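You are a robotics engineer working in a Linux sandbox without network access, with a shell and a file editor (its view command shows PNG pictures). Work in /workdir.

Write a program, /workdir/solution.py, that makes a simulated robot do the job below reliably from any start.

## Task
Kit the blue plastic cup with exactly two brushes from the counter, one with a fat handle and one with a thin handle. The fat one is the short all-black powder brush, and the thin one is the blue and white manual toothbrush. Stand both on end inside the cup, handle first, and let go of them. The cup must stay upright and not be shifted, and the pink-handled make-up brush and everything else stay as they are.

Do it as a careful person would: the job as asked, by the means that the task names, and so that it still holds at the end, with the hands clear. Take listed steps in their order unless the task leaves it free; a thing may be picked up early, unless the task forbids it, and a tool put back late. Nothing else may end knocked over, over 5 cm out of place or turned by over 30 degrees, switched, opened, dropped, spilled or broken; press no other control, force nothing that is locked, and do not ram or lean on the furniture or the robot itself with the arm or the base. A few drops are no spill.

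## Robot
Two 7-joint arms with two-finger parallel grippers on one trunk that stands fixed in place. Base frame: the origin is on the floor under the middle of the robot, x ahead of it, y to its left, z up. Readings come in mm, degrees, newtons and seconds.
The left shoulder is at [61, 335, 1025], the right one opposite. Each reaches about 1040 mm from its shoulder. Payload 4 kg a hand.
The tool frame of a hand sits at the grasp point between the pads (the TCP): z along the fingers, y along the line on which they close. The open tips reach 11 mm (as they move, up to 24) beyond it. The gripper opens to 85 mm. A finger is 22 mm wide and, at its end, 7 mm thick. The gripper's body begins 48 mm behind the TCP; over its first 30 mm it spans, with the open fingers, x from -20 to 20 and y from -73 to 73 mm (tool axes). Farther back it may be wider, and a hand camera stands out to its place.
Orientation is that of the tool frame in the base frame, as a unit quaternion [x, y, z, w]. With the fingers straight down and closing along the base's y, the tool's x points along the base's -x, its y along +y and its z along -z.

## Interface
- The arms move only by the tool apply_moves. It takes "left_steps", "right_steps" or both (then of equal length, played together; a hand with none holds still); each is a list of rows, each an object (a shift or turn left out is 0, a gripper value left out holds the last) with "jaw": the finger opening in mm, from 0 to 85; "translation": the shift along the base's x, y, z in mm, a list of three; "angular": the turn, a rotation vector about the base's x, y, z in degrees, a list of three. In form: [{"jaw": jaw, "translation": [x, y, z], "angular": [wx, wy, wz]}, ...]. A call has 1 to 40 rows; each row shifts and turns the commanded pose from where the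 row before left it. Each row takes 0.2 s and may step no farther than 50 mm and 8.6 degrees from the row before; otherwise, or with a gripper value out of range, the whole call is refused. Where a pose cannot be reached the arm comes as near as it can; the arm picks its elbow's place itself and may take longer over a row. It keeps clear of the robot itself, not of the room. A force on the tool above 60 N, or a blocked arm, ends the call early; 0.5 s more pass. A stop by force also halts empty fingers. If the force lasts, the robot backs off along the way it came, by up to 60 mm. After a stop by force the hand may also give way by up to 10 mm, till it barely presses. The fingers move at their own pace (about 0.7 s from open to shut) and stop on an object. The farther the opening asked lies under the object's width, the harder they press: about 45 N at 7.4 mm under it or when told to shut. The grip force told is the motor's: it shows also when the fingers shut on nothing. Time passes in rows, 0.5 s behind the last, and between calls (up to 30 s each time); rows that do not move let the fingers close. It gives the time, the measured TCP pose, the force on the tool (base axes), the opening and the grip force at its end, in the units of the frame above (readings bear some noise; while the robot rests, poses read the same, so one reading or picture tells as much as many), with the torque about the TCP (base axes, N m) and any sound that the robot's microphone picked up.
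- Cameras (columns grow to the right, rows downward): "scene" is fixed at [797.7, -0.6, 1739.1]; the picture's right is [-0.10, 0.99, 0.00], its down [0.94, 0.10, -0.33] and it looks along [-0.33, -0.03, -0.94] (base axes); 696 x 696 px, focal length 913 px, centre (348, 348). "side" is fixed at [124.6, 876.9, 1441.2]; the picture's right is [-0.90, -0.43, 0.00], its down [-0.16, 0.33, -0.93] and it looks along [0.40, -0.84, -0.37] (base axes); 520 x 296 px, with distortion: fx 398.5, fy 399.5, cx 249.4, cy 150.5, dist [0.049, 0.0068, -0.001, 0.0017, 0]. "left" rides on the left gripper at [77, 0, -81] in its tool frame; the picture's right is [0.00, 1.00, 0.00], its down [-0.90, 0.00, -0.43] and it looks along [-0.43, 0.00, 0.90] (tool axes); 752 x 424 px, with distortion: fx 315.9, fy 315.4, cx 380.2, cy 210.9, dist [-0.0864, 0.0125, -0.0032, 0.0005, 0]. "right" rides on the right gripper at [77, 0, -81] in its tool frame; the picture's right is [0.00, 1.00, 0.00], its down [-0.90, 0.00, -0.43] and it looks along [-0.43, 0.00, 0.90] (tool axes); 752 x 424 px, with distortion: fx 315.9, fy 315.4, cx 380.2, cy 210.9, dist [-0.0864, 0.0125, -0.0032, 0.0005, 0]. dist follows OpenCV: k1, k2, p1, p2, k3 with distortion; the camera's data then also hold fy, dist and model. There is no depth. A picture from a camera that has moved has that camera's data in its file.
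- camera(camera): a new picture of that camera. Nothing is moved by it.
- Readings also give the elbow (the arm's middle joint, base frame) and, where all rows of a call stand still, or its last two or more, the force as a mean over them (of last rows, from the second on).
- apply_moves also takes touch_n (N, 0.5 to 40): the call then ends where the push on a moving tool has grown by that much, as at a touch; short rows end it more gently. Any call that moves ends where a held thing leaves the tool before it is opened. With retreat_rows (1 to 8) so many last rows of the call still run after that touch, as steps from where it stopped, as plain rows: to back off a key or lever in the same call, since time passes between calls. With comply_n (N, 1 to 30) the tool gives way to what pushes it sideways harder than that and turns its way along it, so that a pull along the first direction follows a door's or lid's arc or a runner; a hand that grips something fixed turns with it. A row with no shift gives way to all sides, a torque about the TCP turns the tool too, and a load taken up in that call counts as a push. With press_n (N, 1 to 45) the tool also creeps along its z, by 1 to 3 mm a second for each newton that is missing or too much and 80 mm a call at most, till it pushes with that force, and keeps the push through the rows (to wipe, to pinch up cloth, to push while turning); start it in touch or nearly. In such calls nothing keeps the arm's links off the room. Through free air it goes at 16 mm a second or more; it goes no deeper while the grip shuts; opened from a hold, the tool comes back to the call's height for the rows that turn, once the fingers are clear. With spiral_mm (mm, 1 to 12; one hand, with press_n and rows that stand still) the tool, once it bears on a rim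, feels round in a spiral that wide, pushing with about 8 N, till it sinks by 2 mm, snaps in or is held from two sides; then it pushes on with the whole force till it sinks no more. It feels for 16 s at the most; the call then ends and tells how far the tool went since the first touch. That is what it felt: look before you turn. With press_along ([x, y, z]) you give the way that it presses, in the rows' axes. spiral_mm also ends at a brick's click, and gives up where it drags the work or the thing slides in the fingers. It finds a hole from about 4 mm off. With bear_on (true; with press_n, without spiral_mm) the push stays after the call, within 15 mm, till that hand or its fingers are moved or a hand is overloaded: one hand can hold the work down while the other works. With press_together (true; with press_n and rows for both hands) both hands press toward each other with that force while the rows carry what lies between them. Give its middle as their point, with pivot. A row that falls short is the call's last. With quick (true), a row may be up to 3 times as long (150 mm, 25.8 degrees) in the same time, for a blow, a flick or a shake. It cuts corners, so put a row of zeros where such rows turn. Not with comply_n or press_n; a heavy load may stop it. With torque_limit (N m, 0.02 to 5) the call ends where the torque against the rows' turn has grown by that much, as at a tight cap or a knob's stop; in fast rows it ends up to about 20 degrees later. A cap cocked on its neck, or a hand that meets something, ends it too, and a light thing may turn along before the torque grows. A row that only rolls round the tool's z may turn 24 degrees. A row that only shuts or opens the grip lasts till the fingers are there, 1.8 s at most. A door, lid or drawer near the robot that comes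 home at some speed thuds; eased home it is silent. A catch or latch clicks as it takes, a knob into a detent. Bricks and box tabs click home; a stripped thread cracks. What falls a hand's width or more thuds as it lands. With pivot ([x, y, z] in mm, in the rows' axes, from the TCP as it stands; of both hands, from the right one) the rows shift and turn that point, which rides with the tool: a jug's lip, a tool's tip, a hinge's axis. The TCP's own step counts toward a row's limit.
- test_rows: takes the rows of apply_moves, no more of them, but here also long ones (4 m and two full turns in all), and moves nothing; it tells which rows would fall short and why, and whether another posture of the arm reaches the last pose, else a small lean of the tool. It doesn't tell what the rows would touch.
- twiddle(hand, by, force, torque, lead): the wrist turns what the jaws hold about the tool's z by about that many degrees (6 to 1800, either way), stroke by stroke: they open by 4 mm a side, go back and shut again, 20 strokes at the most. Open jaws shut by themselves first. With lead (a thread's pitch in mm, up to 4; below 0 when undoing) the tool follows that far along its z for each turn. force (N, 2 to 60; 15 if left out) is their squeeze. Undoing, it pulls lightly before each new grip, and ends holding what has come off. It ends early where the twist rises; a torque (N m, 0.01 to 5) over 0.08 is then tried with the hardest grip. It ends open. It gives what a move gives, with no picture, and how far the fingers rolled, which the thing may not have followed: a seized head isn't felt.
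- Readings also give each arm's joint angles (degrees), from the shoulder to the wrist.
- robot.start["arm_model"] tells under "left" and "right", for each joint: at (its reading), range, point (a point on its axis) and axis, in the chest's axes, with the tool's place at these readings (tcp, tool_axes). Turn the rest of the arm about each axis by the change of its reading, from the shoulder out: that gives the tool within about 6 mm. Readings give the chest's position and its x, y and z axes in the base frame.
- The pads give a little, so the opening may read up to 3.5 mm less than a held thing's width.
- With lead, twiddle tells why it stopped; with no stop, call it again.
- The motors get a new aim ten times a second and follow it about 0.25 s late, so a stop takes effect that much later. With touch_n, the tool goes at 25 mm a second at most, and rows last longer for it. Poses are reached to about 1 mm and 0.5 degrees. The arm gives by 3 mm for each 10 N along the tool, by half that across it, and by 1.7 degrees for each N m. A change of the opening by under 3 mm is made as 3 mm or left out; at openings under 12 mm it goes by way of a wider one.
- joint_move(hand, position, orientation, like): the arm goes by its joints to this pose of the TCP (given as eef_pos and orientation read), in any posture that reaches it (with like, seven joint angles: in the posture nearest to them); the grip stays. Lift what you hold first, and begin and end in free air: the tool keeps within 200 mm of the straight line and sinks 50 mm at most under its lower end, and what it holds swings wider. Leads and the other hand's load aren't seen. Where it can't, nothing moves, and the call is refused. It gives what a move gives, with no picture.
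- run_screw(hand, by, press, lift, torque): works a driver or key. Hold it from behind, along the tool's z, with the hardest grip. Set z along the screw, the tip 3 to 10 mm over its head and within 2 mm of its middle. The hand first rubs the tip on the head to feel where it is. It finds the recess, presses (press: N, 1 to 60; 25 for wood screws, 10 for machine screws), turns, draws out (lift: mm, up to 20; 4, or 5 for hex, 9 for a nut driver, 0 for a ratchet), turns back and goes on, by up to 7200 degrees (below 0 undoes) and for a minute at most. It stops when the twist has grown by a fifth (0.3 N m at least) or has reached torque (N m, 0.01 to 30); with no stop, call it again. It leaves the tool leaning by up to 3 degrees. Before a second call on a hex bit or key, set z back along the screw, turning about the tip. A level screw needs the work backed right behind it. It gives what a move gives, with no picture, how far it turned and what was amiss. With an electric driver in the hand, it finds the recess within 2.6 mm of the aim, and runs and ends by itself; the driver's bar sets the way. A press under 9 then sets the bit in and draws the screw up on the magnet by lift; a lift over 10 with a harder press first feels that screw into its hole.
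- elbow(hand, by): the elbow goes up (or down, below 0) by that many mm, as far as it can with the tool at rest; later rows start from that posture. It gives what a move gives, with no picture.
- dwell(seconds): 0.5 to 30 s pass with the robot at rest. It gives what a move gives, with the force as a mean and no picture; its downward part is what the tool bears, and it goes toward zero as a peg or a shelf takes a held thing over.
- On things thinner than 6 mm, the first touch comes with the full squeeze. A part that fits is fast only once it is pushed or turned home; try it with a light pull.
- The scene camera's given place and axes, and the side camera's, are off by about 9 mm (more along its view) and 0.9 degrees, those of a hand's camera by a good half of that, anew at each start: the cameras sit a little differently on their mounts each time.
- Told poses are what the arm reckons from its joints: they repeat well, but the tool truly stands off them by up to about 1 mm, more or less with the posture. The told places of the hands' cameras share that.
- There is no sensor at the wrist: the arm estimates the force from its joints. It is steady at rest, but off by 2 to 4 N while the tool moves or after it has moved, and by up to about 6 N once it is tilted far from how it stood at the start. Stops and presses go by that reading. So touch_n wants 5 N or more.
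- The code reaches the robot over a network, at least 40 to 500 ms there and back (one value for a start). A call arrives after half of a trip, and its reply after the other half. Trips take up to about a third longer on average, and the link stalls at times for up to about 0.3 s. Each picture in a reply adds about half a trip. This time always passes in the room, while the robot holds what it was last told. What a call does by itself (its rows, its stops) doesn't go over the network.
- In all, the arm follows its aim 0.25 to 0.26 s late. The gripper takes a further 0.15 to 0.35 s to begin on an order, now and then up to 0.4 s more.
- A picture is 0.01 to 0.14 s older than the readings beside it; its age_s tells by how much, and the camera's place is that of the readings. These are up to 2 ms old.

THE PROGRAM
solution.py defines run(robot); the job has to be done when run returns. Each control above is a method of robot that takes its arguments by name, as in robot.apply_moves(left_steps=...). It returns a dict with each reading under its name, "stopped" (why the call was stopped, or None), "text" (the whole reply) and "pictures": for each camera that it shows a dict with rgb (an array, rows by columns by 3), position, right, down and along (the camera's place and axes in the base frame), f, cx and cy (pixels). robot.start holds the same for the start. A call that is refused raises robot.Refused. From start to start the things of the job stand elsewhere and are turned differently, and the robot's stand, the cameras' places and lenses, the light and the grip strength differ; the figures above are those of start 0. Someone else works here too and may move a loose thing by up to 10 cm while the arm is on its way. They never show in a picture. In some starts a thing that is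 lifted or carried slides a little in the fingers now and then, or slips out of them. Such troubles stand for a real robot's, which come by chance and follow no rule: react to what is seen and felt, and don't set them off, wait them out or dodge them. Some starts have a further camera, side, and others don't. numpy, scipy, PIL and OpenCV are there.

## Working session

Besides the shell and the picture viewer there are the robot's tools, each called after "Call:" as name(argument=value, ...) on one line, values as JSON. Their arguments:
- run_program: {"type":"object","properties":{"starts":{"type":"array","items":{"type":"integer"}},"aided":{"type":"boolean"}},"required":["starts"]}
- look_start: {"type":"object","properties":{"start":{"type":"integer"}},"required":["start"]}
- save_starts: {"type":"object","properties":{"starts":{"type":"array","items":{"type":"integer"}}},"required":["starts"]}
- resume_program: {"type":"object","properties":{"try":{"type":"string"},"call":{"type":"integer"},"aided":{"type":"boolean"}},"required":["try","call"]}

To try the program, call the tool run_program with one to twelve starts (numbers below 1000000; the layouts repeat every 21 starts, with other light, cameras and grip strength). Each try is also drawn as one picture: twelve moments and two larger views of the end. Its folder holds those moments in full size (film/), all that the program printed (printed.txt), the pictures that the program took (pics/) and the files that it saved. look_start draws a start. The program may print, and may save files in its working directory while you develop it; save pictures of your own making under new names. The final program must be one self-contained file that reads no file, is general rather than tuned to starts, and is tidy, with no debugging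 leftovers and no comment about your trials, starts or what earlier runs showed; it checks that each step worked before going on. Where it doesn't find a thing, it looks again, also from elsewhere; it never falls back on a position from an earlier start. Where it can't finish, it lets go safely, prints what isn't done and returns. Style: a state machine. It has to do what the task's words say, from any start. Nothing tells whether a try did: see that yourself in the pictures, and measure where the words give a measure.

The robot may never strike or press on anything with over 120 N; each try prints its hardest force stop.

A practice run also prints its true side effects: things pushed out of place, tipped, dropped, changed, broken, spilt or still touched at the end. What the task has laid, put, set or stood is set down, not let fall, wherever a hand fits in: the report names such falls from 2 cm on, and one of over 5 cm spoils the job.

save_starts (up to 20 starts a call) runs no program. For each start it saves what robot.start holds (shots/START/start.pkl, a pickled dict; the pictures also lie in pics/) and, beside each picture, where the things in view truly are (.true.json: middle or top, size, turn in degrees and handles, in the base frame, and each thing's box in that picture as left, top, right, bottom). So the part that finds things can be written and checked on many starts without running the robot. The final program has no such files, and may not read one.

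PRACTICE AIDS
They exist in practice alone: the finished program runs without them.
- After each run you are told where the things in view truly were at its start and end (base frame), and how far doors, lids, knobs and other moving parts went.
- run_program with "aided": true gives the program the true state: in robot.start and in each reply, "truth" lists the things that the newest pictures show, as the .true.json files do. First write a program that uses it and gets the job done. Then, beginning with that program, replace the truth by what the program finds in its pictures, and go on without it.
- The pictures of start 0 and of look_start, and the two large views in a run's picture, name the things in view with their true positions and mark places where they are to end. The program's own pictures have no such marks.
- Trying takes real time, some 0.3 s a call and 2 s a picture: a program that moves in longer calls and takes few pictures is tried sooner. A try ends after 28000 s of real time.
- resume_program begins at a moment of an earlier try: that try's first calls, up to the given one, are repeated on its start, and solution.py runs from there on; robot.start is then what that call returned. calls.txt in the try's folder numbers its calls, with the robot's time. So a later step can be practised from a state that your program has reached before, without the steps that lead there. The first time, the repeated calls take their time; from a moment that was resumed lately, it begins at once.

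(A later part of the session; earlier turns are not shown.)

```bash
cd /workdir && cat src/h_job.py; cat dev/wrap.py
```

```text
# ---------------------------------------------------------------- the job

# Places, azimuths and dips of the left hand; the right hand mirrors them.
LOOKOUTS = (((680, 170, 1090), -15, 50), ((640, 270, 1140), -30, 48),
            ((720, 130, 1130), 5, 40), ((600, 190, 1150), 0, 60))
PARKING = ((440, 420, 1220), -10, 50)
HOVER_HEIGHT = 55.0
EASE_OFF = 8.0            # how far the hand rises after touching the counter
MOST_VISITS = 16          # to one state with one brush
MOST_SETBACKS = 20


class State(Enum):
    SURVEY = auto()      # find the cup and the next brush
    PLAN = auto()        # choose a hand and a grasp
    APPROACH = auto()    # go over the brush, looking on the way
    TAKE = auto()        # go down, shut the fingers and lift
    CARRY = auto()       # turn the brush upright and bring it over the cup
    AIM = auto()         # measure how it sits in the fingers, and line it up
    LOWER = auto()       # lower it to the cup's floor
    RELEASE = auto()     # let go and draw back
    VERIFY = auto()      # see what stands in the cup
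    LAY_DOWN = auto()    # put the brush on the counter
    RECOVER = auto()     # get clear after a setback
    FINISH = auto()      # park the hands
    GIVE_UP = auto()     # put down whatever is held, where the hand is
    DONE = auto()


def mirrored(hand, place, azimuth, dip):
    return pose(np.multiply(place, (1, SIDES[hand], 1)), pointing(azimuth * SIDES[hand], dip))


def apart(brush, a, b):
    """How far the brush's handle, in one pose, lies beside its axis in the other."""
    return np.linalg.norm(moved(np.linalg.inv(b) @ a, brush.spine[:24])[:, :2], axis=1).max()


class Job:
    """The state machine: each state is a method of its name that returns the next state."""

    def __init__(self, robot):
        self.robot, self.rig, self.scene = robot, Rig(robot), Scene()
        self.faults = {}          # what is amiss, by brush
        self.visits = Counter()   # by state and brush
        self.setbacks = 0
        self.brush = None         # the brush being worked on
        self.lying = None         # its pose on the counter
        self.grasp = None         # how it is taken
        self.held = None          # its pose in the tool frame, while it is held
        self.way = None           # how it goes into the cup
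        self.posts = None         # places still to try for the watching hand
        self.let_go = {}          # poses in which brushes left the fingers in or over the cup

    def run(self):
        state = State.SURVEY
        while state is not State.DONE:
            state = self.step(state)
        self.report()

    def step(self, state):
        self.visits[state, self.brush] += 1
        if self.visits[state, self.brush] > MOST_VISITS and self.brush not in self.faults:
            self.faults[self.brush] = f'too many tries in {state.name}'
            return State.RECOVER
        try:
            return getattr(self, state.name.lower())()
        except (Setback, self.robot.Refused, ValueError, cv2.error) as setback:
            print(f'Setback in {state.name}: {setback}')
            self.setbacks += 1
            if state is State.GIVE_UP:
                return State.DONE
            return State.RECOVER if self.setbacks < MOST_SETBACKS else State.GIVE_UP

    def report(self):
        for brush in BRUSHES:
            if brush in self.scene.standing:
                print(f'The {brush.name} stands in the cup.')
            else:
                print(f'Not done with the {brush.name}: {self.faults.get(brush, "too many setbacks")}.')

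    # ---- moving

    @property
    def hand(self):
        return self.grasp.hand

    @property
    def cruise(self):
        return LOOKOUTS[0][0][2] if self.scene.counter is None else self.scene.counter + CRUISE_HEIGHT

    def try_travel(self, hand, goal, then=(), step=40):
        path = self.rig.route(hand, goal, self.cruise, then, step)
        if path:
            self.rig.follow(hand, path)
        return bool(path)

    def park(self, hand):
        goal = mirrored(hand, *PARKING)
        if distance(self.rig.tool(hand)[:3, 3], goal[:3, 3]) > 20 and not self.try_travel(hand, goal):
            self.rig.jump(hand, goal, self.cruise)

    def travel(self, hand, goal):
        """Bring an empty hand to goal, by way of its parking place if need be."""
        if not self.try_travel(hand, goal):
            self.park(hand)
            if not self.try_travel(hand, goal):
                raise Setback(f'the {hand} arm finds no way')

    def shift_hand(self, shift, step=25):
        self.rig.move(self.hand, drawn_in(self.hand, shifted(self.rig.tool(self.hand), shift)), step=step)

    def withdraw(self):
        """Draw the fingers back from the cup along their own length."""
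        back = -self.rig.tool(self.hand)[:3, 2]
        self.shift_hand(40 * back, step=6)
        self.shift_hand(70 * back)

    def touch_down(self, goal):
        """Lower the hand, by way of goal, until it touches, and ease off; tell how high the finger tips were."""
        self.rig.feel(self.hand, shifted(goal, -10 * UP))
        touched = self.rig.tool(self.hand)
        self.shift_hand(EASE_OFF * UP)
        return lowest_point(touched, self.rig.gap(self.hand))

    def put_down(self, goal):
        """Lower the held brush, by way of goal, until something is touched; let go and rise."""
        self.touch_down(goal)
        self.shift_hand(UP * (SKIM - EASE_OFF), step=6)
        self.held = None
        self.rig.set_jaw(self.hand, self.brush.opening)
        self.shift_hand(UP * HOVER_HEIGHT, step=12)

    def holds(self):
        """Whether the fingers still have the brush between them."""
        return self.held is not None and self.brush.widths[0] < self.rig.gap(self.hand) < self.brush.widths[1]

    def check_hold(self):
        if not self.holds():
            raise Setback(f'the {self.brush.name} is not in the fingers')

    # ---- looking

    def without_brushes(self, views, sought=None):
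        """The views without the brushes that stand in the cup or are held, but for the one sought."""
        frames = {brush: frame for brush, frame in self.scene.standing.items() if brush is not sought}
        if self.held is not None:
            frames[self.brush] = self.rig.tool(self.hand) @ self.held
        for brush, frame in frames.items():
            views = [view.without(view.cover(brush.parts, frame, 4)) for view in views]
        return views

    def without_cup(self, views, mouth=False):
        """The views without the cup; with mouth, what shows through its opening stays."""
        frame = pose(self.scene.cup)
        return [view.without(view.cover(CUP_PARTS, frame, 2) & ~view.cover([CUP_MOUTH] * mouth, frame))
                for view in views]

    def see_cup(self, views):
        """Find the cup anew; tell how far it is from where it was, or None if it isn't seen."""
        cup = find_cup(self.without_brushes(views), self.scene.counter)
        if cup is None:
            return None
        if self.scene.counter is None:
            self.scene.cup = cup
            self.scene.note_height(cup[2])
        shift = distance(cup, self.scene.cup)
        self.scene.move_cup(cup)
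        return shift

    def see_lying(self, views):
        """Find the brush on the counter and map what lies round it; tell whether it is seen."""
        views = self.without_cup(self.without_brushes(views))
        lying = find_lying(views, self.brush, self.scene.counter)
        if lying is not None:
            self.lying = lying
            self.scene.map_clutter(views, self.brush, lying)
        return lying is not None

    def see_standing(self, views, brush):
        """Look for the brush in the cup and note how it stands; tell whether it is seen."""
        expected = self.scene.standing.get(brush, self.let_go[brush])
        views = self.without_cup(self.without_brushes(views, brush), mouth=True)
        frame = find_standing(views, brush, self.scene.cup, expected)
        if frame is not None:
            self.scene.standing[brush] = frame
        return frame is not None

    def see_held(self, views):
        """Measure how the brush sits in the fingers; tell how far it has slid, or None if it isn't seen."""
        held = find_held(self.without_cup(views, mouth=True), self.brush, self.rig.tool(self.hand), self.held)
        if held is None:
            return None
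        slide, self.held = apart(self.brush, held, self.held), held
        return slide

    def both_views(self):
        return [self.rig.view(hand) for hand in SIDES]

    def look_out(self, lookout):
        """Bring both hands, open, to a lookout. Gives their views, once their cameras are calibrated."""
        for hand in sorted(SIDES, key=lambda hand: SIDES[hand] * self.rig.tool(hand)[1, 3]):
            self.travel(hand, mirrored(hand, *lookout))
            if hand in self.rig.corrections:
                self.rig.set_jaw(hand, 85)
            else:
                self.rig.calibrate(hand)
        return self.both_views() if len(self.rig.corrections) == len(SIDES) else []

    def post_watcher(self):
        """Bring the free hand to the next place from which it can watch the cup."""
        watcher = other(self.hand)
        self.rig.set_jaw(watcher, 85)
        return any(self.try_travel(watcher, post) for post in self.posts)

    # ---- choosing

    def grip(self):
        return grip_of(self.grasp, self.brush, self.lying, self.scene.counter)

    def choices(self):
        """Grasps that lead into the cup, then those that allow laying the brush in a handier place."""
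        grasps = rank_grasps(self.scene, self.brush, self.lying)
        yield from direct_grasps(self.scene, self.brush, grasps)
        places = list(islice(handy_places(self.scene, self.brush, self.lying), 150))
        for cost, grasp, grip in grasps[:60]:
            if next(layings(self.scene, grasp.hand, self.brush, grip.held, places), None) is not None:
                yield cost, grasp, grip

    def resting_poses(self):
        """Tool poses that lay the held brush in a handy place, in any free one, or back where it lay."""
        for places in (handy_places, free_places):
            found = places(self.scene, self.brush, self.lying)
            yield from islice(layings(self.scene, self.hand, self.brush, self.held, found), 6)
        yield self.grip().tool

    # ---- states

    def survey(self):
        waiting = [brush for brush in BRUSHES if brush not in self.scene.standing and brush not in self.faults]
        if not waiting:
            return State.FINISH
        self.brush = waiting[0]
        fault = 'no upright cup is to be seen'
        for lookout in LOOKOUTS:
            views = self.look_out(lookout)
            if self.see_cup(views) is None:
                continue
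            fault = 'it is not to be seen'
            if not self.scene.top.any():
                self.scene.map_top(views)
            if self.see_lying(views):
                return State.PLAN
            if self.brush in self.let_go and self.see_standing(views, self.brush):
                return State.SURVEY
        self.faults[self.brush] = fault
        return State.SURVEY

    def plan(self):
        for _, grasp, grip in self.choices():
            self.park(other(grasp.hand))
            if self.rig.route(grasp.hand, grip.tool, self.cruise):
                self.grasp = grasp
                return State.APPROACH
        self.faults[self.brush] = 'no hand can get at it'
        return State.SURVEY

    def approach(self):
        for height in (CRUISE_HEIGHT, HOVER_HEIGHT):
            planned = self.grip()
            goal = drawn_in(self.hand, shifted(planned.tool, UP * height))
            if height == CRUISE_HEIGHT:
                self.travel(self.hand, goal)
                self.rig.set_jaw(self.hand, 85)
            else:
                self.rig.set_jaw(self.hand, planned.opening)
                self.rig.move(self.hand, goal)
            views = [self.rig.view(self.hand)]
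            self.see_cup(views)
            if not self.see_lying(views):
                return State.SURVEY
            grip = self.grip()
            room = grip_room(self.scene, self.hand, grip, self.brush, self.lying)
            if distance(grip.tool[:3, 3], planned.tool[:3, 3]) > 12 or room < LEAST_ROOM - 2:
                return State.PLAN
        return State.TAKE

    def take(self):
        grip = self.grip()
        self.rig.move(self.hand, drawn_in(self.hand, shifted(grip.tool, UP * HOVER_HEIGHT)))
        height = self.touch_down(grip.tool)
        error = UP * (height - self.scene.counter)
        if error[2] > 8 or not lies_at(self.rig.view(self.hand), self.brush, shifted(self.lying, error)):
            return State.APPROACH
        self.rig.move(self.hand, shifted(grip.tool, error), step=6)
        self.scene.note_height(height)
        self.rig.set_jaw(self.hand, 0)
        self.held = grip.held
        self.let_go.pop(self.brush, None)
        if not self.holds():
            self.held = None
            self.rig.set_jaw(self.hand, grip.opening)
            return State.APPROACH
        self.shift_hand(UP * HOVER_HEIGHT, step=12)
        self.check_hold()
        return State.LAY_DOWN if self.grasp.backward else State.CARRY

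    def carry(self):
        self.park(other(self.hand))
        for way in rank_insertions(self.scene, self.hand, self.brush, self.held):
            posts = list(side_views(self.scene, other(self.hand), way.azimuth))
            top, low = way.tools[0], way.tools[-1]
            then = [rolled(top, 12), rolled(top, -12), *way.tools, shifted(low, -110 * low[:3, 2])]
            if posts and self.try_travel(self.hand, top, then, step=25):
                self.check_hold()
                self.way, self.posts = way, iter(posts)
                if self.post_watcher():
                    return State.AIM
        return State.LAY_DOWN

    def aim(self):
        views = self.both_views()
        self.check_hold()
        shift = self.see_cup(views)
        if shift is not None and shift > 25:
            return State.CARRY
        if shift is None or self.see_held(views) is None:
            return State.AIM if self.post_watcher() else State.LAY_DOWN
        for brush in self.let_go:
            self.see_standing(views, brush)
        choice = (self.scene, self.hand, self.brush, self.held, self.way.azimuth)
        way = insertion_at(*choice, self.way.values)
        if way.cost > self.way.cost + 0.7:
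            way = min(way, best_insertion(*choice), key=lambda each: each.cost)
        if way.cost > WORST_INSERTION or not self.rig.can_follow(self.hand, way.tools):
            return State.CARRY
        off = apart(self.brush, self.rig.tool(self.hand) @ self.held, way.tools[0] @ self.held)
        self.way = way
        self.rig.move(self.hand, way.tools[0], step=12)
        return State.LOWER if off < 9 else State.AIM

    def lower(self):
        tools = self.way.tools
        blocked = self.rig.feel(self.hand, *tools[1:4])
        self.check_hold()
        if not blocked:
            views = self.both_views()
            blocked = any(change is not None and change > 5 for change in (self.see_cup(views), self.see_held(views)))
        if not blocked:
            self.rig.feel(self.hand, *tools[4:])
            self.check_hold()
            blocked = self.rig.tool(self.hand)[2, 3] > tools[-1][2, 3] + 8
        if not blocked:
            return State.RELEASE
        height = self.rig.tool(self.hand)[2, 3]
        self.rig.move(self.hand, *[tool for tool in tools[:0:-1] if tool[2, 3] > height], tools[0], step=8)
        return State.AIM

    def release(self):
        self.let_go[self.brush] = self.rig.tool(self.hand) @ self.held
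        self.held = None
        self.rig.set_jaw(self.hand, self.brush.release)
        self.withdraw()
        return State.VERIFY

    def verify(self):
        self.rig.set_jaw(self.hand, 85)
        views = self.both_views()
        nearer = 'left' if self.scene.cup[1] > 0 else 'right'
        self.park(other(nearer))
        if self.try_travel(nearer, top_view(self.scene, nearer)):
            views.append(self.rig.view(nearer))
        shift = self.see_cup(views)
        if shift is not None and shift > 8:
            print(f'The cup has moved by {shift:.0f} mm.')
        for brush in self.let_go:
            if not self.see_standing(views, brush):
                self.scene.standing.pop(brush, None)
        return State.SURVEY

    def lay_down(self):
        self.park(other(self.hand))
        for goal in self.resting_poses():
            hover = drawn_in(self.hand, shifted(goal, UP * HOVER_HEIGHT))
            if self.try_travel(self.hand, hover, [goal], step=25):
                self.check_hold()
                self.put_down(goal)
                return State.SURVEY
        raise Setback(f'there is no place to lay the {self.brush.name}')

    def recover(self):
        if self.grasp is None:
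            return State.SURVEY
        self.rig.play(self.hand, [{}, {}])
        if self.holds():
            return State.LAY_DOWN if self.brush in self.faults or self.grasp.backward else State.CARRY
        tool = self.rig.tool(self.hand)
        if self.held is not None and distance(tool[:2, 3], self.scene.cup[:2]) < 120:
            self.let_go[self.brush] = tool @ self.held
        self.held = None
        if distance(tool[:3, 3], self.scene.cup + UP * CUP_HEIGHT) < 70:
            self.withdraw()
        return State.SURVEY

    def finish(self):
        for hand in sorted(SIDES, key=lambda hand: -SIDES[hand] * self.rig.tool(hand)[1, 3]):
            self.park(hand)
        return State.DONE

    def give_up(self):
        print('Giving up: the hands are not parked.')
        if self.holds():
            tool = self.rig.tool(self.hand)
            self.put_down(shifted(tool, UP * (self.scene.counter - lowest_point(tool, self.rig.gap(self.hand)))))
        return State.DONE


def run(robot):
    Job(robot).run()


# ======== development logging ========
import pickle, time, traceback, os
np.set_printoptions(precision=1, suppress=True, linewidth=200)
_LOG = []; _F = open('dev.txt', 'w'); _TRUTH = {}
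def _p(*a): print(*a, file=_F, flush=True)
class _Proxy:
    def __init__(s, r): s._r = r; s.start = r.start; s.Refused = r.Refused; s.note(r.start)
    def note(s, r):
        for t in r.get('truth', []): _TRUTH[t['name']] = t
    def __getattr__(s, n):
        f = getattr(s._r, n)
        def g(**k):
            r = f(**k); s.note(r)
            if n == 'test_rows' and 'every row is in reach' not in r['text']: _p('     test_rows:', r['text'][:260].replace('\n', ' '))
            if n == 'joint_move': _p('     joint_move', k)
            if r.get('stopped'): _p('     stopped:', r['stopped'][:200], 't', r.get('t'))
            if n != 'camera': _LOG.append((n, k, {a: b for a, b in r.items() if a != 'pictures'}))
            return r
        return g
def _err(name, frame, brush):
    t = _TRUTH.get(name)
    if t is None or frame is None: return ''
    return f"err {moved(frame, UP * brush.length / 2) - t['centre']} tilt {np.degrees(np.arccos(frame[2, 2])):.1f} true {t['tilt']}"
_last = []; _depth = [0]
_bf = best_fit; _ff = fit_outline
def best_fit(*a, **k):
    _depth[0] += 1; f = _bf(*a, **k); _depth[0] -= 1; _last.append(f); return f
def fit_outline(*a, **k):
    f = _ff(*a, **k)
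    if not _depth[0]: _last.append(f)
    return f
def _two(): return ' / '.join(f'{f.values} {f.share:.2f} n{f.count} s{f.score:.0f}' for f in _last)
def _q(): return f'share {_last[-1].share:.2f} n {_last[-1].count}' if _last else ''
_fo = lies_at
def lies_at(view, brush, lying):
    _last.clear(); r = _fo(view, brush, lying)
    _p('     lies_at', r, _two()); return r
class _Job(Job):
    def __init__(s, r):
        super().__init__(r); pic = s.rig.picture
        def picture(hand):
            p = pic(hand)
            _LOG.append(('picture', hand, dict(meta={k: v for k, v in p.items() if k != 'rgb'}, readings={a: b for a, b in s.rig.readings.items() if a not in ('pictures', 'arm_model')},
                 state=s.now, brush=s.brush and s.brush.name, held=s.held, lying=s.lying, cup=s.scene.cup, counter=s.scene.counter, hand=s.grasp and s.grasp.hand,
                 let_go={b.name: f for b, f in s.let_go.items()}, standing={b.name: f for b, f in s.scene.standing.items()}, truth=dict(_TRUTH), corrections=dict(s.rig.corrections))))
            return p
        s.rig.picture = picture
    def step(s, state):
        s.now = state.name; t0 = time.time()
        _p(f"{state.name} {s.brush and s.brush.name} t={s.rig.readings['t']} pic#{sum(e[0] == 'picture' for e in _LOG)}")
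        n = super().step(state)
        if state is State.PLAN and n is State.APPROACH: _p('    ', tuple(s.grasp), 'room', round(float(grip_room(s.scene, s.hand, s.grip(), s.brush, s.lying)), 1))
        if state in (State.CARRY, State.AIM) and s.way: _p('     way', round(float(s.way.cost), 1), 'az', round(s.way.azimuth), s.way.values, 'q', s.rig.readings[s.hand + '_joint angles'])
        if state in (State.TAKE, State.LOWER): _p('     gap', s.rig.gap(s.hand), 'tcp', s.rig.tool(s.hand)[:3, 3], 'F', s.rig.readings[s.hand + '_force'], 'off', s.rig.tool(s.hand)[:3, 3] - s.way.tools[-1][:3, 3] if state is State.LOWER else '')
        return n
    def touch_down(s, goal):
        r = super().touch_down(goal); _p('     touch_down', r, s.rig.tool(s.hand)[:3, 3] - goal[:3, 3], 'counter', round(s.scene.counter, 1)); return r
    def see_cup(s, v):
        _last.clear(); r = super().see_cup(v); t = _TRUTH.get('plastic cup')
        _p('     cup', r if r is None else round(r, 1), s.scene.cup, _q(), '' if t is None or r is None else f"err {s.scene.cup + 50 * UP - t['centre']}"); return r
    def see_lying(s, v):
        _last.clear(); r = super().see_lying(v)
        _p('     lying', r, *([moved(s.lying, UP * s.brush.length / 2), round(azimuth_of(s.lying[:3, 2]), 1), _err(s.brush.name, s.lying, s.brush)] if r else []), [round(f.share, 2) for f in _last]); return r
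    def see_standing(s, v, b):
        _last.clear(); r = super().see_standing(v, b); _p('     standing', b.name, r, _two(), _err(b.name, s.scene.standing.get(b), b)); return r
    def see_held(s, v):
        _last.clear(); r = super().see_held(v); _p('     held', r if r is None else round(r, 1), _two(), _err(s.brush.name, s.rig.tool(s.hand) @ s.held, s.brush)); return r
def run(robot):
    t0 = time.time()
    try: _Job(_Proxy(robot)).run()
    except Exception: traceback.print_exc(); _p(traceback.format_exc())
    finally:
        pickle.dump(_LOG, open('log.pkl', 'wb')); _p('real', round(time.time() - t0), 'cpu', round(time.process_time()))
```

```bash
cd /workdir && ls runs | tail -40; cat dev/brief.sh; cat dev/sub.py; cat dev/t25.py; cat dev/t22.py; cat dev/t8.py
```

```text
008_start19
008_start2
008_start20
008_start3
008_start5
008_start7
008_start8
009_start13
010_start13
011_start0
011_start10
011_start13
011_start18
011_start2
011_start34
012_start106
012_start108
012_start109
012_start110
012_start111
012_start112
012_start113
012_start114
012_start116
012_start117
012_start119
012_start120
013_start106
014_start121
014_start122
014_start124
014_start125
014_start126
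014_start128
014_start136
014_start139
014_start142
014_start143
014_start144
014_start145
#!/bin/sh
for r in "$@"; do echo "== $r"; grep -v 'stopped in row.*changed by' $r/dev.txt | sed -e 's/lying True \(.*\) \[[0-9., ]*\]$/lying True \1/' -e 's/(1 is at the shoulder)//' -e 's/another posture of the arm reaches the last pose/other posture/' -e 's/  */ /g' | grep -v '^ cup [0-2]\.' | cut -c1-210; done
def sub(f,a,b):
    f='/workdir/src/'+f if '/' not in f else f
    s=open(f).read(); assert s.count(a)==1,(f,a,s.count(a)); open(f,'w').write(s.replace(a,b))
exec(open('/workdir/dev/replay.py').read())
o=[]
for run in sys.argv[1:]:
    D=load(run)
    for i in(4,5):
        v=view_of(D[i]); im=zoom(pic_of(D[i]),0,0,752,424,1,0.45); im[v.clear<0.5]=im[v.clear<0.5]*0.8+(0,0,50); o.append(im[354:,246:516])
while len(o)%6: o.append(o[0]*0)
cv2.imwrite('view/m.png',np.vstack([np.hstack(o[k:k+6]) for k in range(0,len(o),6)]))
import pickle,sys,glob,numpy as np
np.set_printoptions(precision=0,suppress=True,linewidth=200)
for name,P in(('lookout',(680,170,1090)),('park',(440,420,1220))):
  for h,s in(('left',1),('right',-1)):
    rows=[]
    for run in sys.argv[1:]:
        L=pickle.load(open(run+'/log.pkl','rb')); was=False
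        for n,k,r in L:
            if n not in('apply_moves','joint_move'): continue
            at=np.linalg.norm(np.array(r[h+'_eef_pos'])-np.array(P)*(1,s,1))<4
            if at and not was: rows.append((tuple(int(round(x/10)*10) for x in r[h+'_joint angles']),run[-3:]))
            was=at
    print(name,h,len(rows))
    d={}
    for q,r in rows: d.setdefault(q,[]).append(r)
    for q in sorted(d): print('   ',q,len(d[q]),' '.join(sorted(set(d[q])))[:60])
__name__='x'; exec(open('/workdir/dev/t5.py').read())
for run in sorted(glob.glob('runs/008*')):
    V,T=views_of(run); sc=Scene(); sc.cup=find_cup(V); sc.counter=sc.cup[2]
    V=[v.without(v.cover(CUP_PARTS,pose(sc.cup),4)) for v in V]; sc.map_top(V)
    for b in BRUSHES:
        t0=time.time(); ly=find_lying(V,b,sc.counter); sc.map_clutter(V,b,ly)
        G=rank_grasps(sc,b,ly); t1=time.time(); D=direct_grasps(sc,b,G)
        s=f'{run[9:]} {b.name[:5]} n={len(G)} {t1-t0:.1f}s {time.time()-t1:.1f}s '
        if D:
            c,g,gr=D[0]; W=rank_insertions(sc,g.hand,b,gr.held); w=W[0]
            s+=f'{c:.1f} {tuple(g)} room {grip_room(sc,g.hand,gr,b,ly):.0f} | {w.cost:.1f} az {w.azimuth:.0f} {w.values.round(0)} n={len(W)} obs {len(list(side_views(sc,other(g.hand),w.azimuth)))}'
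            if b is POWDER_BRUSH:
                foot=(w.tools[-1]@gr.held)[:3,3]*(1,1,0)+UP*(sc.counter+4); sc.standing[b]=axis_pose(foot,sc.cup+UP*101+21*heading(w.azimuth)-foot)
        else: s+=f'none; best {G[0][:2] if G else None}'
        print(s)
```

View /workdir/view/m.png

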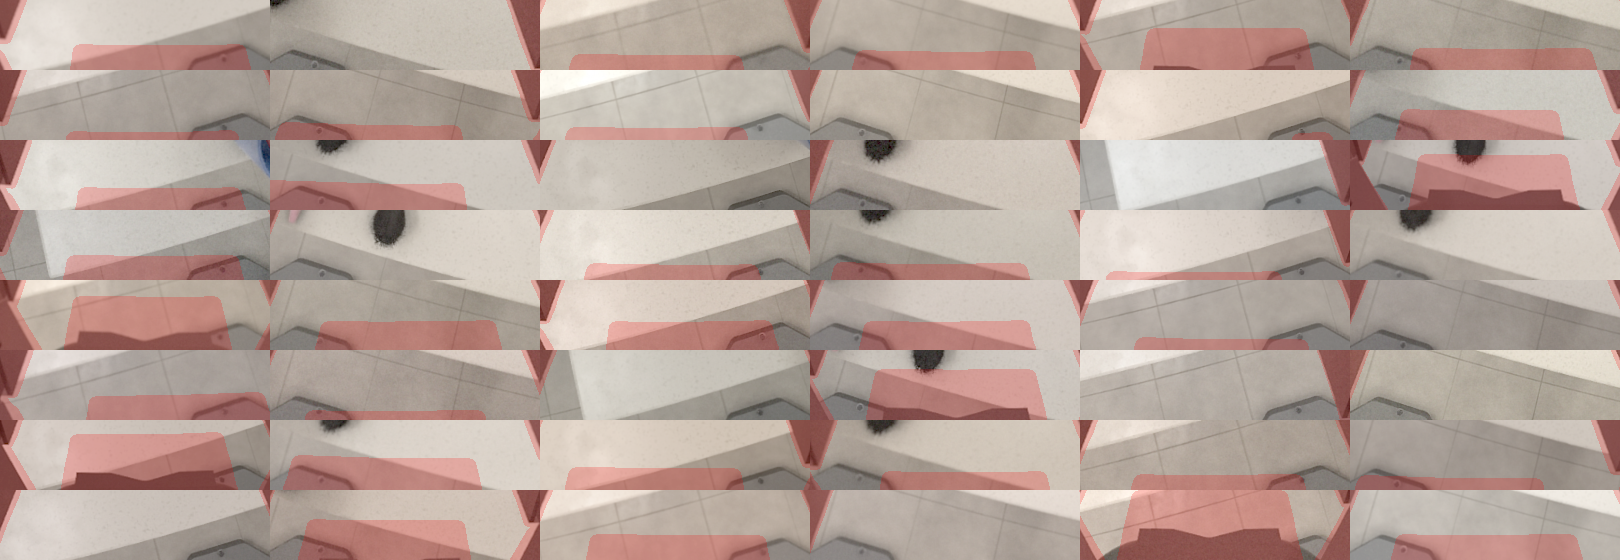

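```bash
cd /workdir && cp -r src src_v3 && dev/brief.sh runs/014_start122 | head -120
```

```text
== runs/014_start122
SURVEY None t=0.0 pic#0
 lying True [661.1 -70.4 873.1] -179.4 err [-2.9 -0.4 1.1] tilt 86.4 true 86
PLAN powder brush t=21.1 pic#6
 ('right', False, 87, 40, 0) room 30.0
APPROACH powder brush t=36.0 pic#6
 lying True [660.3 -70.1 873. ] -179.8 err [-3.7 -0.1 1. ] tilt 86.4 true 86
 lying True [660.3 -70.6 873. ] -179.9 err [-3.7 -0.6 1. ] tilt 86.4 true 86
TAKE powder brush t=44.5 pic#8
 touch_down 859.909049825639 [0.7 0.2 4.7] counter 861.0
 lies_at True [ 0.9 -0.3 0.5] 0.79 n122 s97
 gap 20.0 tcp [640.1 -70.3 940.5] F [0.0, -0.9, -0.3] off 
CARRY powder brush t=56.8 pic#9
 test_rows: right hand would fall short: row 19 (row 19: joint 7 at its end ; short by 0.0 mm and 6.0 degrees; other posture)
 way 4.1 az 32 [-8.9 -2.1 3. 12.3 1.4 14.4] q [26.7, 43.9, 41.5, 57.6, -54.1, 57.9, -130.9]
AIM powder brush t=69.0 pic#9
 held 0.7 [-0.1 0.3 0. -1.1 0.1 0.2 0.5 0.1] 0.87 n97 s85 / [-0.1 0.1 0. 1.2 0. 0.3 1.1 0.2] 0.97 n99 s96 err [0.3 0.3 4.7] tilt 2.5 true 3
 way 4.5 az 32 [-8.9 -2.1 3. 12.3 1.4 14.4] q [26.6, 43.9, 41.3, 58.1, -54.5, 57.4, -130.8]
LOWER powder brush t=72.0 pic#11
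 held 0.3 [ 0.2 0. -0.1 0. 0. 0. -0. 0. ] 0.96 n72 s69 / [ 0. -0.2 0. 1.5 0.5 -0.1 0.7 -0.1] 1.00 n75 s75 err [0.9 1.2 4.3] tilt 7.0 true 7
 gap 18.1 tcp [ 805.2 -146.3 953.3] F [-0.1, -0.6, 2.3] off [ 0.8 -0.1 0.9]
RELEASE powder brush t=79.7 pic#13
VERIFY powder brush t=85.1 pic#13
 standing powder brush True [-4.2 -7.5 17.1 10.4 0.9 0.9] 0.65 n78 s51 / [-11.2 -13.1 17.7 10.8 1.8 -2.5] 0.54 n67 s36 err [2.9 1. 0.4] tilt 16.3 true 20
SURVEY powder brush t=98.5 pic#16
 lying True [699.6 142.1 866.9] 90.2 err [ 2.6 -0.9 0.9] tilt 90.0 true 89
PLAN toothbrush t=107.1 pic#18
 ('left', False, 128, 48, 0) room 82.7
APPROACH toothbrush t=123.5 pic#18
 lying True [700. 142. 866.9] 90.2 err [ 3. -1. 0.9] tilt 90.0 true 89
 cup None [ 809.1 -144.8 860.4] 
 lying True [700.3 142.4 866.9] 90.2 err [ 3.3 -0.6 0.9] tilt 90.0 true 89
TAKE toothbrush t=134.9 pic#20
 touch_down 871.234119541081 [-0.3 -0.4 17.4] counter 860.4
 gap 27.6 tcp [699.9 186.9 904.3] F [-1.5, 2.4, -1.9] off 
APPROACH toothbrush t=142.1 pic#20
 lying True [679.4 193.7 866.9] 89.4 err [ 3.4 -1.3 0.9] tilt 90.0 true 89
PLAN toothbrush t=146.8 pic#21
 ('left', False, 128, 48, 0) room 117.4
APPROACH toothbrush t=146.8 pic#21
 cup None [ 809. -144.8 860.4] share 0.20 n 17 
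 lying True [679.3 194.1 866.9] 88.9 err [ 3.3 -0.9 0.9] tilt 90.0 true 89
 cup None [ 809. -144.8 860.4] 
 lying True [679.7 194.6 866.9] 89.1 err [ 3.7 -0.4 0.9] tilt 90.0 true 89
TAKE toothbrush t=166.3 pic#23
 touch_down 859.8523031625627 [0.3 0.5 5.9] counter 860.4
 lies_at True [0.2 0. 0.1] 0.72 n171 s123
 gap 6.0 tcp [679.9 238.6 941. ] F [-0.3, 3.2, -0.2] off 
CARRY toothbrush t=179.3 pic#24
 stopped: stopped in row 6 (left hand): the held thing left the tool; the commanded pose is now the measured one t 182.9
 way 4.5 az 32 [-8.9 -2.1 3. 12.3 1.4 14.4] q [-18.3, 51.2, -25.3, 40.1, -22.0, 93.0, 91.6]
RECOVER toothbrush t=182.9 pic#24
SURVEY toothbrush t=184.1 pic#24
 lying True [688.5 243.2 866.4] -92.2 err [-1.5 10.2 -1.6] tilt 90.0 true 88
PLAN toothbrush t=193.2 pic#26
 ('left', False, 128, 56, 0) room 68.1
APPROACH toothbrush t=210.8 pic#26
 cup None [ 808. -144.2 860.2] 
 lying True [689.6 234.2 866.4] 86.9 err [-0.4 1.2 -1.6] tilt 90.0 true 88
PLAN toothbrush t=215.7 pic#27
 ('left', False, 128, 48, 0) room 61.1
APPROACH toothbrush t=215.7 pic#27
 cup None [ 808. -144.2 860.2] share 0.22 n 18 
 lying True [690.2 235.8 866.4] 86.7 err [ 0.2 2.8 -1.6] tilt 90.0 true 88
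 cup None [ 808. -144.2 860.2] 
 lying True [690.6 234.2 866.4] 86.9 err [ 0.6 1.2 -1.6] tilt 90.0 true 88
TAKE toothbrush t=238.8 pic#29
 touch_down 859.9380337145908 [-0.1 -0.3 6.5] counter 859.9
 lies_at True [ 0.1 -0.2 0.2] 0.57 n138 s79
 stopped: stopped in row 6 (left hand): the held thing left the tool; the commanded pose is now the measured one t 252.2
 gap 0.0 tcp [692.8 279.4 942.2] F [-0.5, 2.9, -0.4] off 
RECOVER toothbrush t=252.2 pic#30
SURVEY toothbrush t=253.4 pic#30
 lying True [692.6 252.7 866.4] -93.5 err [-0.4 9.7 -1.6] tilt 90.0 true 88
PLAN toothbrush t=263.4 pic#32
 ('left', False, 128, 56, 0) room 75.8
APPROACH toothbrush t=280.2 pic#32
 cup None [ 808.4 -144. 860.2] 
 lying True [691.5 245.5 866.4] 87.3 err [-1.5 2.5 -1.6] tilt 90.0 true 88
PLAN toothbrush t=284.9 pic#33
 ('left', False, 128, 48, 0) room 54.2
APPROACH toothbrush t=284.9 pic#33
 cup None [ 808.4 -144. 860.2] share 0.16 n 15 
 lying True [691.9 245.3 866.4] 87.4 err [-1.1 2.3 -1.6] tilt 90.0 true 88
 cup None [ 808.4 -144. 860.2] share 0.12 n 14 
 lying True [692.1 243.9 866.4] 87.5 err [-0.9 0.9 -1.6] tilt 90.0 true 88
TAKE toothbrush t=307.5 pic#35
 touch_down 859.8472078172638 [0.4 0.1 6.3] counter 859.9
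 lies_at True [ 0. -0.1 -0.2] 0.64 n154 s99
 gap 6.0 tcp [694.1 289. 941.3] F [-2.2, 4.3, -0.3] off 
CARRY toothbrush t=320.4 pic#36
 stopped: stopped in row 5 (left hand): the held thing left the tool; the commanded pose is now the measured one t 323.9
 way 4.5 az 32 [-8.9 -2.1 3. 12.3 1.4 14.4] q [-13.5, 56.8, 3.9, 29.0, -44.2, 105.4, 100.9]
RECOVER toothbrush t=323.9 pic#36
SURVEY toothbrush t=325.1 pic#36
 lying True [659.3 233.7 866.4] -88.7 err [ -1.7 -11.3 0.4] tilt 90.0 true 89
PLAN toothbrush t=334.7 pic#38
 ('right', False, 128, 48, 0) room 47.0
APPROACH toothbrush t=354.0 pic#38
 cup None [ 808.4 -144.1 860.1] 
 lying True [657.1 243.6 866.4] 97.1 err [-3.9 -1.4 0.4] tilt 90.0 true 89
PLAN toothbrush t=358.5 pic#39
 ('left', False, 128, 48, 0) room 43.3
APPROACH toothbrush t=372.5 pic#39
 cup None [ 808.4 -144.1 860.1] share 0.18 n 16 
 lying True [658.3 244.4 866.4] 96.9 err [-2.7 -0.6 0.4] tilt 90.0 true 89
 cup None [ 808.4 -144.1 860.1] 
 lying True [658.1 244.6 866.4] 97.1 err [-2.9 -0.4 0.4] tilt 90.0 true 89
TAKE toothbrush t=383.3 pic#41
 touch_down 859.6454356458956 [-0.2 -0.2 6.4] counter 859.9
 lies_at True [ 0. -0.2 0.6] 0.76 n181 s138
 gap 6.0 tcp [652.9 288.9 941.4] F [-2.1, 1.9, 0.3] off 
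CARRY toothbrush t=396.2 pic#42
 test_rows: left hand would fall short: row 17, 18, 19, 20, 21, 22, 23, 24, 25, 26, 27, 28 (row 17: joint 1 at its end ; short by 28.0 mm and 13.0 degrees; other posture)
 test_rows: left hand would fall short: row 27, 28, 29, 30, 31, 32, 33, 34, 35, 36, 37, 38, 39 (row 27: joint 1 at its end ; short by 7.0 mm and 2.0 degrees; other posture)
 test_rows: left hand would fall short: row 21, 22, 23, 24, 25, 26, 27, 28, 29, 30, 31, 32, 33, 34, 35, 36 (row 21: joint 1 at its end ; short by 23.0 mm and 7.0 degrees; other posture)
 test_rows: left hand would fall short: row 17, 18, 19, 20, 21, 22, 23, 24, 25, 26, 27, 28, 29, 30, 31 (row 17: joint 1 at its end ; short by 27.0 mm and 16.0 degrees; other posture)
 test_rows: left hand would fall short: row 17, 18, 19, 20, 21, 22, 23, 24, 25, 26, 27, 28, 29, 30 (row 17: joint 1, 7 at its end ; short by 27.0 mm and 15.0 degrees; other posture)
 test_rows: left hand would fall short: row 22, 23, 24, 25, 26, 27, 28, 29, 30, 31, 32, 33, 34, 35, 36, 37 (row 22: joint 1 at its end ; short by 5.0 mm and 2.0 degrees; other posture)
 test_rows: left hand would fall short: row 16, 17, 18, 19, 20, 21, 22, 23, 24, 25, 26, 27, 28, 29 (row 16: joint 1 at its end ; short by 19.0 mm and 9.0 degrees; other posture)
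```

```bash
cd /workdir && python3 dev/t22.py runs/011_* runs/012_* runs/014_* ; cat dev/t5.py; cat dev/replay.py
```

```text
lookout left 102
    (-150, -20, -150, 90, -30, 40, 30) 1 108
    (-30, 40, -80, 90, 70, 60, -50) 2 112
    (-20, 30, -50, 90, 40, 40, -30) 1 106
    (-10, 20, -30, 90, 20, 30, -20) 2 106 128
    (0, 20, -30, 90, 20, 30, -20) 5 128
    (0, 20, -30, 90, 20, 30, -10) 3 128
    (0, 20, -20, 90, 10, 30, -10) 3 117 121 rt2
    (0, 20, -20, 90, 20, 30, -10) 6 128
    (0, 20, -10, 90, 10, 30, -10) 5 109 120 128 143 t10
    (10, 20, -10, 90, 10, 30, -10) 1 121
    (10, 20, -10, 90, 10, 30, 0) 1 121
    (10, 20, 0, 90, 0, 30, 0) 12 112 113 125 126 136 139 145 rt2 t18
    (20, 20, 0, 90, 0, 30, 0) 9 110 122 124 125 126 143 rt0 t10
    (20, 20, 10, 90, -10, 30, 0) 2 114 136
    (20, 20, 10, 90, -10, 30, 10) 14 108 110 119 122 124 136 139 142 145 rt0 t34
    (20, 20, 10, 90, 0, 30, 0) 1 t10
    (30, 20, 20, 90, -20, 30, 10) 3 116 144
    (30, 20, 20, 90, -20, 30, 20) 1 111
    (30, 20, 20, 90, -10, 30, 10) 2 111 142
    (30, 20, 30, 90, -20, 30, 20) 2 122 t13
    (40, 20, 30, 90, -30, 40, 20) 1 t13
    (40, 20, 30, 90, -20, 30, 20) 1 t34
    (40, 20, 40, 90, -30, 40, 20) 2 122 t34
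    (40, 20, 40, 90, -30, 40, 30) 2 117
    (50, 20, 50, 90, -40, 40, 30) 2 117 120
    (50, 30, 60, 90, -40, 40, 30) 1 109
    (60, 30, 70, 90, -60, 50, 40) 2 119
    (60, 30, 70, 90, -50, 50, 40) 2 113 144
    (60, 40, 90, 90, -70, 60, 50) 1 114
    (150, -60, 70, 90, -90, -80, 120) 1 116
    (150, -60, 70, 90, -90, -80, 130) 1 116
    (150, -60, 80, 90, -90, -80, 130) 1 116
    (150, -50, 90, 90, -100, -70, 130) 1 116
    (150, -30, 120, 90, 40, 40, -30) 1 122
    (150, -30, 120, 90, 50, 40, -30) 2 122
    (160, -30, 130, 90, 40, 40, -30) 3 122
    (160, -20, 140, 90, 30, 40, -20) 1 122
    (170, -20, 140, 90, 20, 30, -20) 1 122
lookout right 102
    (-30, 30, -70, 90, 60, 50, -40) 2 143
    (-30, 60, -100, 90, 90, 80, -50) 1 t10
    (-20, 30, -50, 90, 40, 40, -30) 1 t13
    (-20, 70, -120, 90, 110, 100, -50) 1 t10
    (-10, 20, -40, 90, 30, 40, -20) 3 114 139 142
    (-10, 20, -30, 90, 20, 30, -20) 7 110 111 121 t10 t34
    (-10, 20, -30, 90, 20, 40, -20) 1 139
    (-10, 20, -30, 90, 30, 30, -20) 1 121
    (-10, 20, -30, 90, 30, 40, -20) 2 110 142
    (-10, 30, -40, 90, 30, 40, -20) 1 rt0
    (0, 20, -30, 90, 20, 30, -10) 1 143
    (0, 20, -20, 90, 10, 30, -10) 1 139
    (0, 20, -20, 90, 20, 30, -10) 3 116 rt0 t34
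    (0, 20, -10, 90, 10, 30, -10) 1 124
    (10, 20, -10, 90, 0, 30, 0) 1 rt2
    (10, 20, -10, 90, 10, 30, -10) 3 110 t13 t34
    (10, 20, -10, 90, 10, 30, 0) 2 112 114
    (10, 20, 0, 90, 0, 30, 0) 5 112 113 117 119
    (20, 20, 0, 90, 0, 30, 0) 3 117 122
    (20, 20, 10, 90, -10, 30, 10) 11 108 112 116 122 144 rt2
    (20, 20, 20, 90, -10, 30, 10) 2 116 126
    (30, 20, 20, 90, -20, 30, 10) 13 117 119 120 122 125 136 144 t18
    (30, 20, 20, 90, -20, 30, 20) 4 106 109 126 t18
    (30, 20, 20, 90, -10, 30, 10) 1 122
    (30, 20, 30, 90, -20, 30, 20) 7 106 122 128 144 t18
    (30, 20, 30, 90, -20, 40, 20) 1 136
    (40, 20, 30, 90, -30, 40, 20) 1 136
    (40, 20, 30, 90, -20, 40, 20) 1 128
    (40, 20, 40, 90, -30, 40, 20) 2 128
    (40, 20, 40, 90, -30, 40, 30) 1 128
    (50, 20, 50, 90, -40, 40, 30) 5 128
    (50, 30, 50, 90, -40, 40, 30) 6 108 128
    (50, 30, 60, 90, -40, 40, 30) 1 128
    (60, 30, 70, 90, 130, -50, -140) 1 124
    (150, -40, 100, 90, 70, 50, -40) 1 145
    (150, -30, 120, 90, 50, 40, -40) 1 120
    (160, -30, 120, 90, 40, 40, -30) 2 109 113
    (160, -20, 140, 90, 30, 40, -20) 1 145
park left 75
    (-120, 30, -130, 100, 20, 60, 0) 1 106
    (-90, -20, -40, 100, -50, 80, 70) 1 108
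    (-90, 50, -140, 100, 50, 80, -20) 1 112
    (-60, -10, -20, 100, -40, 70, 60) 1 rt2
    (-40, -10, -10, 100, -30, 70, 50) 1 128
    (-40, -10, 0, 100, -30, 70, 50) 3 125 136 t18
    (-30, -10, 0, 100, -30, 70, 50) 1 117
    (-20, -10, 10, 100, -30, 60, 50) 7 109 120 121 143 145 t10
    (-10, -10, 20, 100, -20, 60, 40) 5 113 121 136 145 t18
    (0, -20, 20, 100, -20, 60, 40) 3 122 126 rt0
    (0, -20, 30, 100, -20, 60, 40) 7 110 114 119 136 145 rt0
    (0, -10, 20, 100, -20, 60, 40) 6 110 124 126 139 143 t10
    (10, -20, 30, 100, -10, 60, 30) 5 108 122 124 139 142
    (10, -20, 30, 100, -10, 60, 40) 3 110 124 139
    (20, -20, 30, 100, -10, 60, 30) 8 111 126 142 143 t10 t34
    (20, -20, 40, 100, -10, 60, 30) 4 116 117 144 rt0
    (30, -20, 40, 100, 0, 60, 20) 7 120 144 t13 t34
    (40, -30, 40, 100, 10, 60, 10) 1 111
    (40, -20, 40, 100, 0, 60, 20) 1 122
    (50, -30, 40, 100, 10, 60, 10) 2 109 119
    (50, -30, 40, 100, 20, 60, 0) 1 t13
    (50, -30, 50, 100, 20, 60, 10) 1 t34
    (60, -30, 50, 100, 30, 70, -10) 1 122
    (80, 20, 150, 100, -50, 80, 70) 1 113
    (100, -60, 30, 100, -120, -100, 140) 1 116
    (100, -50, 30, 100, -120, -100, 140) 1 116
    (110, 20, 160, 100, -40, 80, 60) 1 114
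park right 118
    (-110, 40, -130, 100, 40, 70, -10) 1 143
    (-100, 40, -130, 100, -140, -70, 160) 3 139 142 rt0
    (-100, 40, -130, 100, -130, -80, 160) 1 111
    (-100, 40, -130, 100, -130, -70, 160) 1 t13
    (-100, 40, -130, 100, 40, 70, -10) 1 143
    (-80, 60, -150, 100, 60, 100, -40) 3 t10
    (-70, -10, -20, 100, -40, 70, 60) 3 112 114 t13
    (-60, -10, -20, 100, -40, 70, 60) 2 114 rt0
    (-50, -10, -10, 100, -30, 70, 50) 7 110 111 121 139 142
    (-40, -10, -10, 100, -30, 70, 50) 1 139
    (-30, -10, 0, 100, -30, 70, 50) 1 114
    (-30, -10, 10, 100, -30, 60, 50) 1 143
    (-20, -10, 10, 100, -30, 60, 50) 1 t34
    (-20, -10, 10, 100, -20, 60, 40) 1 112
    (-10, -10, 20, 100, -20, 60, 40) 6 112 117 119 rt2
    (0, -20, 20, 100, -20, 60, 40) 2 117 144
    (0, -20, 30, 100, -20, 60, 40) 2 144 rt2
    (0, -10, 20, 100, -20, 60, 40) 3 117 119
    (10, -20, 30, 100, -20, 60, 40) 3 122 144 rt2
    (10, -20, 30, 100, -10, 60, 30) 7 112 116 122
    (10, -20, 30, 100, -10, 60, 40) 3 116 122 rt2
    (20, -20, 30, 100, -10, 60, 30) 6 116 117 122 125
    (20, -20, 40, 100, -10, 60, 30) 12 106 122 125 144 t18
    (20, -20, 40, 100, 0, 60, 30) 1 106
    (30, -20, 40, 100, 0, 60, 20) 8 108 109 126 128 136
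    (30, -20, 40, 100, 0, 60, 30) 6 106 122 t18
    (40, -30, 40, 100, 10, 60, 10) 1 128
    (40, -20, 40, 100, 0, 60, 20) 1 128
    (40, -20, 40, 100, 10, 60, 20) 3 110 121 128
    (50, -30, 40, 100, 10, 60, 10) 5 128 t34
    (50, -30, 40, 100, 20, 60, 10) 8 108 128
    (50, -30, 50, 100, 10, 60, 10) 1 128
    (60, -40, 40, 100, 30, 70, -10) 1 124
    (60, -30, 50, 100, 20, 60, 0) 3 109 113
    (60, -30, 50, 100, 30, 60, 0) 2 109 113
    (70, -40, 40, 100, 30, 70, -10) 1 120
    (70, -40, 40, 100, 40, 70, -10) 2 120
    (80, -50, 40, 100, 50, 80, -20) 1 145
    (90, -50, 40, 100, -120, -90, 150) 1 126
    (90, -50, 40, 100, 60, 90, -30) 1 145
    (100, 20, 150, 100, 140, -80, -110) 1 124
exec(open('/workdir/dev/base.py').read())
import os
CAL=pickle.load(open('dev/cal.pkl','rb')) if os.path.exists('dev/cal.pkl') else {}
def views_of(run,gap85=True):
    S=shots(run); S=S[-5:]; out=[]
    for h in('left','right'):
        if (run,h) not in CAL: CAL[run,h]=mount_correction([(p,r[h+'_finger_gap']) for c,p,r,t in S if c==h])
        c,p,r,t=[s for s in S if s[0]==h][0 if gap85 else 1]
        v=View(p,CAL[run,h]); out.append(v.without(v.cover(finger_parts(r[h+'_finger_gap']),tcp(r,h),4)))
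    return out,{k:v for s in S for k,v in s[3].items()}
if __name__=='__main__':
  _bf=best_fit; last=[]
  def best_fit(*a,**k):
    f=_bf(*a,**k); last.append(f); return f
  for run in sorted(glob.glob('runs/008*')):
    V,T=views_of(run); t0=time.time(); last.clear()
    cup=find_cup(V); s=f"{run[9:]:8s} cup {cup-T['plastic cup']['centre']+(0,0,50)} {last[-1].share:.2f} {time.time()-t0:.1f}s"
    V=[v.without(v.cover(CUP_PARTS,pose(cup),4)) for v in V]
    for b in BRUSHES:
        t0=time.time(); last.clear(); f=find_lying(V,b,cup[2])
        s+=f" | {None if f is None else (moved(f,(0,0,b.length/2))-T[b.name]['centre']).round(1)} {None if f is None else round(azimuth_of(f[:3,2]),1)} {[(round(l.share,2),*colour_levels(V,b,l.frame).round(2).astype(float).round(2).tolist()) for l in last if l.share>.45]} {time.time()-t0:.1f}s"
    print(s)
  pickle.dump(CAL,open('dev/cal.pkl','wb'))
exec(open('/workdir/dev/base.py').read())
BR={b.name:b for b in BRUSHES}
def load(run):
    L=pickle.load(open(run+'/log.pkl','rb')); P=[e for e in L if e[0]=='picture']
    files=sorted([f for f in glob.glob(run+'/pics/*.png') if not f.split('/')[-1].startswith('000_')],key=lambda f:int(f.split('/')[-1].split('_')[0]))
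    assert len(files)==len(P),(len(files),len(P))
    out=[]
    for f,(_,hand,d) in zip(files,P):
        d=dict(d); d['cam']=hand; d['file']=f; out.append(d)
    return out
def pic_of(d): return dict(d['meta'],rgb=cv2.imread(d['file'])[...,::-1].copy())
class FakeRobot:
    class Refused(Exception): pass
    def __init__(s,d): s.start=d['readings']
def job_at(d):
    j=Job(FakeRobot(d)); j.rig.corrections=d['corrections']; j.scene.cup=d['cup']; j.scene.counter=d['counter']
    j.scene.standing={BR[n]:f for n,f in d['standing'].items()}; j.brush=BR.get(d['brush']); j.held=d['held']; j.let_go={BR[n]:f for n,f in d.get('let_go',{}).items()}; j.lying=d['lying']
    j.grasp=Grasp(d['hand'],False,0,0,0); return j
def view_of(d):
    j=job_at(d); j.rig.picture=lambda h: pic_of(d); return j.rig.view(d['cam'])
def crop(d,v,centre,half,k,overlays=(),g=0.6):
    u=v.distort(v.project(np.array([centre])))[0]; p=pic_of(d)
    x0=int(np.clip(u[0]-half[0],0,752-2*half[0])); y0=int(np.clip(u[1]-half[1],0,424-2*half[1]))
    im=zoom(p,x0,y0,x0+2*half[0],y0+2*half[1],k,g)
    for parts,frame,col in overlays: draw(im,v,parts,frame,col,k,(x0,y0))
    return im
def nxt(D,i):
    for d in D[i+1:]:
        if d['readings']['t']>D[i]['readings']['t']+1.5 or d['state']!=D[i]['state']: return d
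    return D[-1]
def show(run,i,centre='tool',half=(110,150),k=2,after=True):
    D=load(run) if isinstance(run,str) else run
    d=D[i]; v=view_of(d); n=nxt(D,i) if after else d; ov=[]
    if n['cup'] is not None: ov.append((CUP_PARTS,pose(n['cup']),(0,0,255)))
    ov+=[(BR[b].parts,f,(0,255,255)) for b,f in n['standing'].items()]
    b=BR.get(d['brush'])
    if d['held'] is not None:
        T=tcp(d['readings'],d['hand']); ov.append((b.parts,T@d['held'],(255,0,255)))
        if n['held'] is not None: ov.append((b.parts,T@n['held'],(0,255,0)))
        c=moved(T@d['held'],UP*b.length*0.4)
    elif d['state'] in('APPROACH','TAKE','SURVEY') and n['lying'] is not None:
        ov.append((b.parts,n['lying'],(0,255,0))); c=moved(n['lying'],UP*b.length/2)
    else: c=n['cup']+UP*90
    if centre=='cup': c=n['cup']+UP*70
    return crop(d,v,c,half,k,ov)
```

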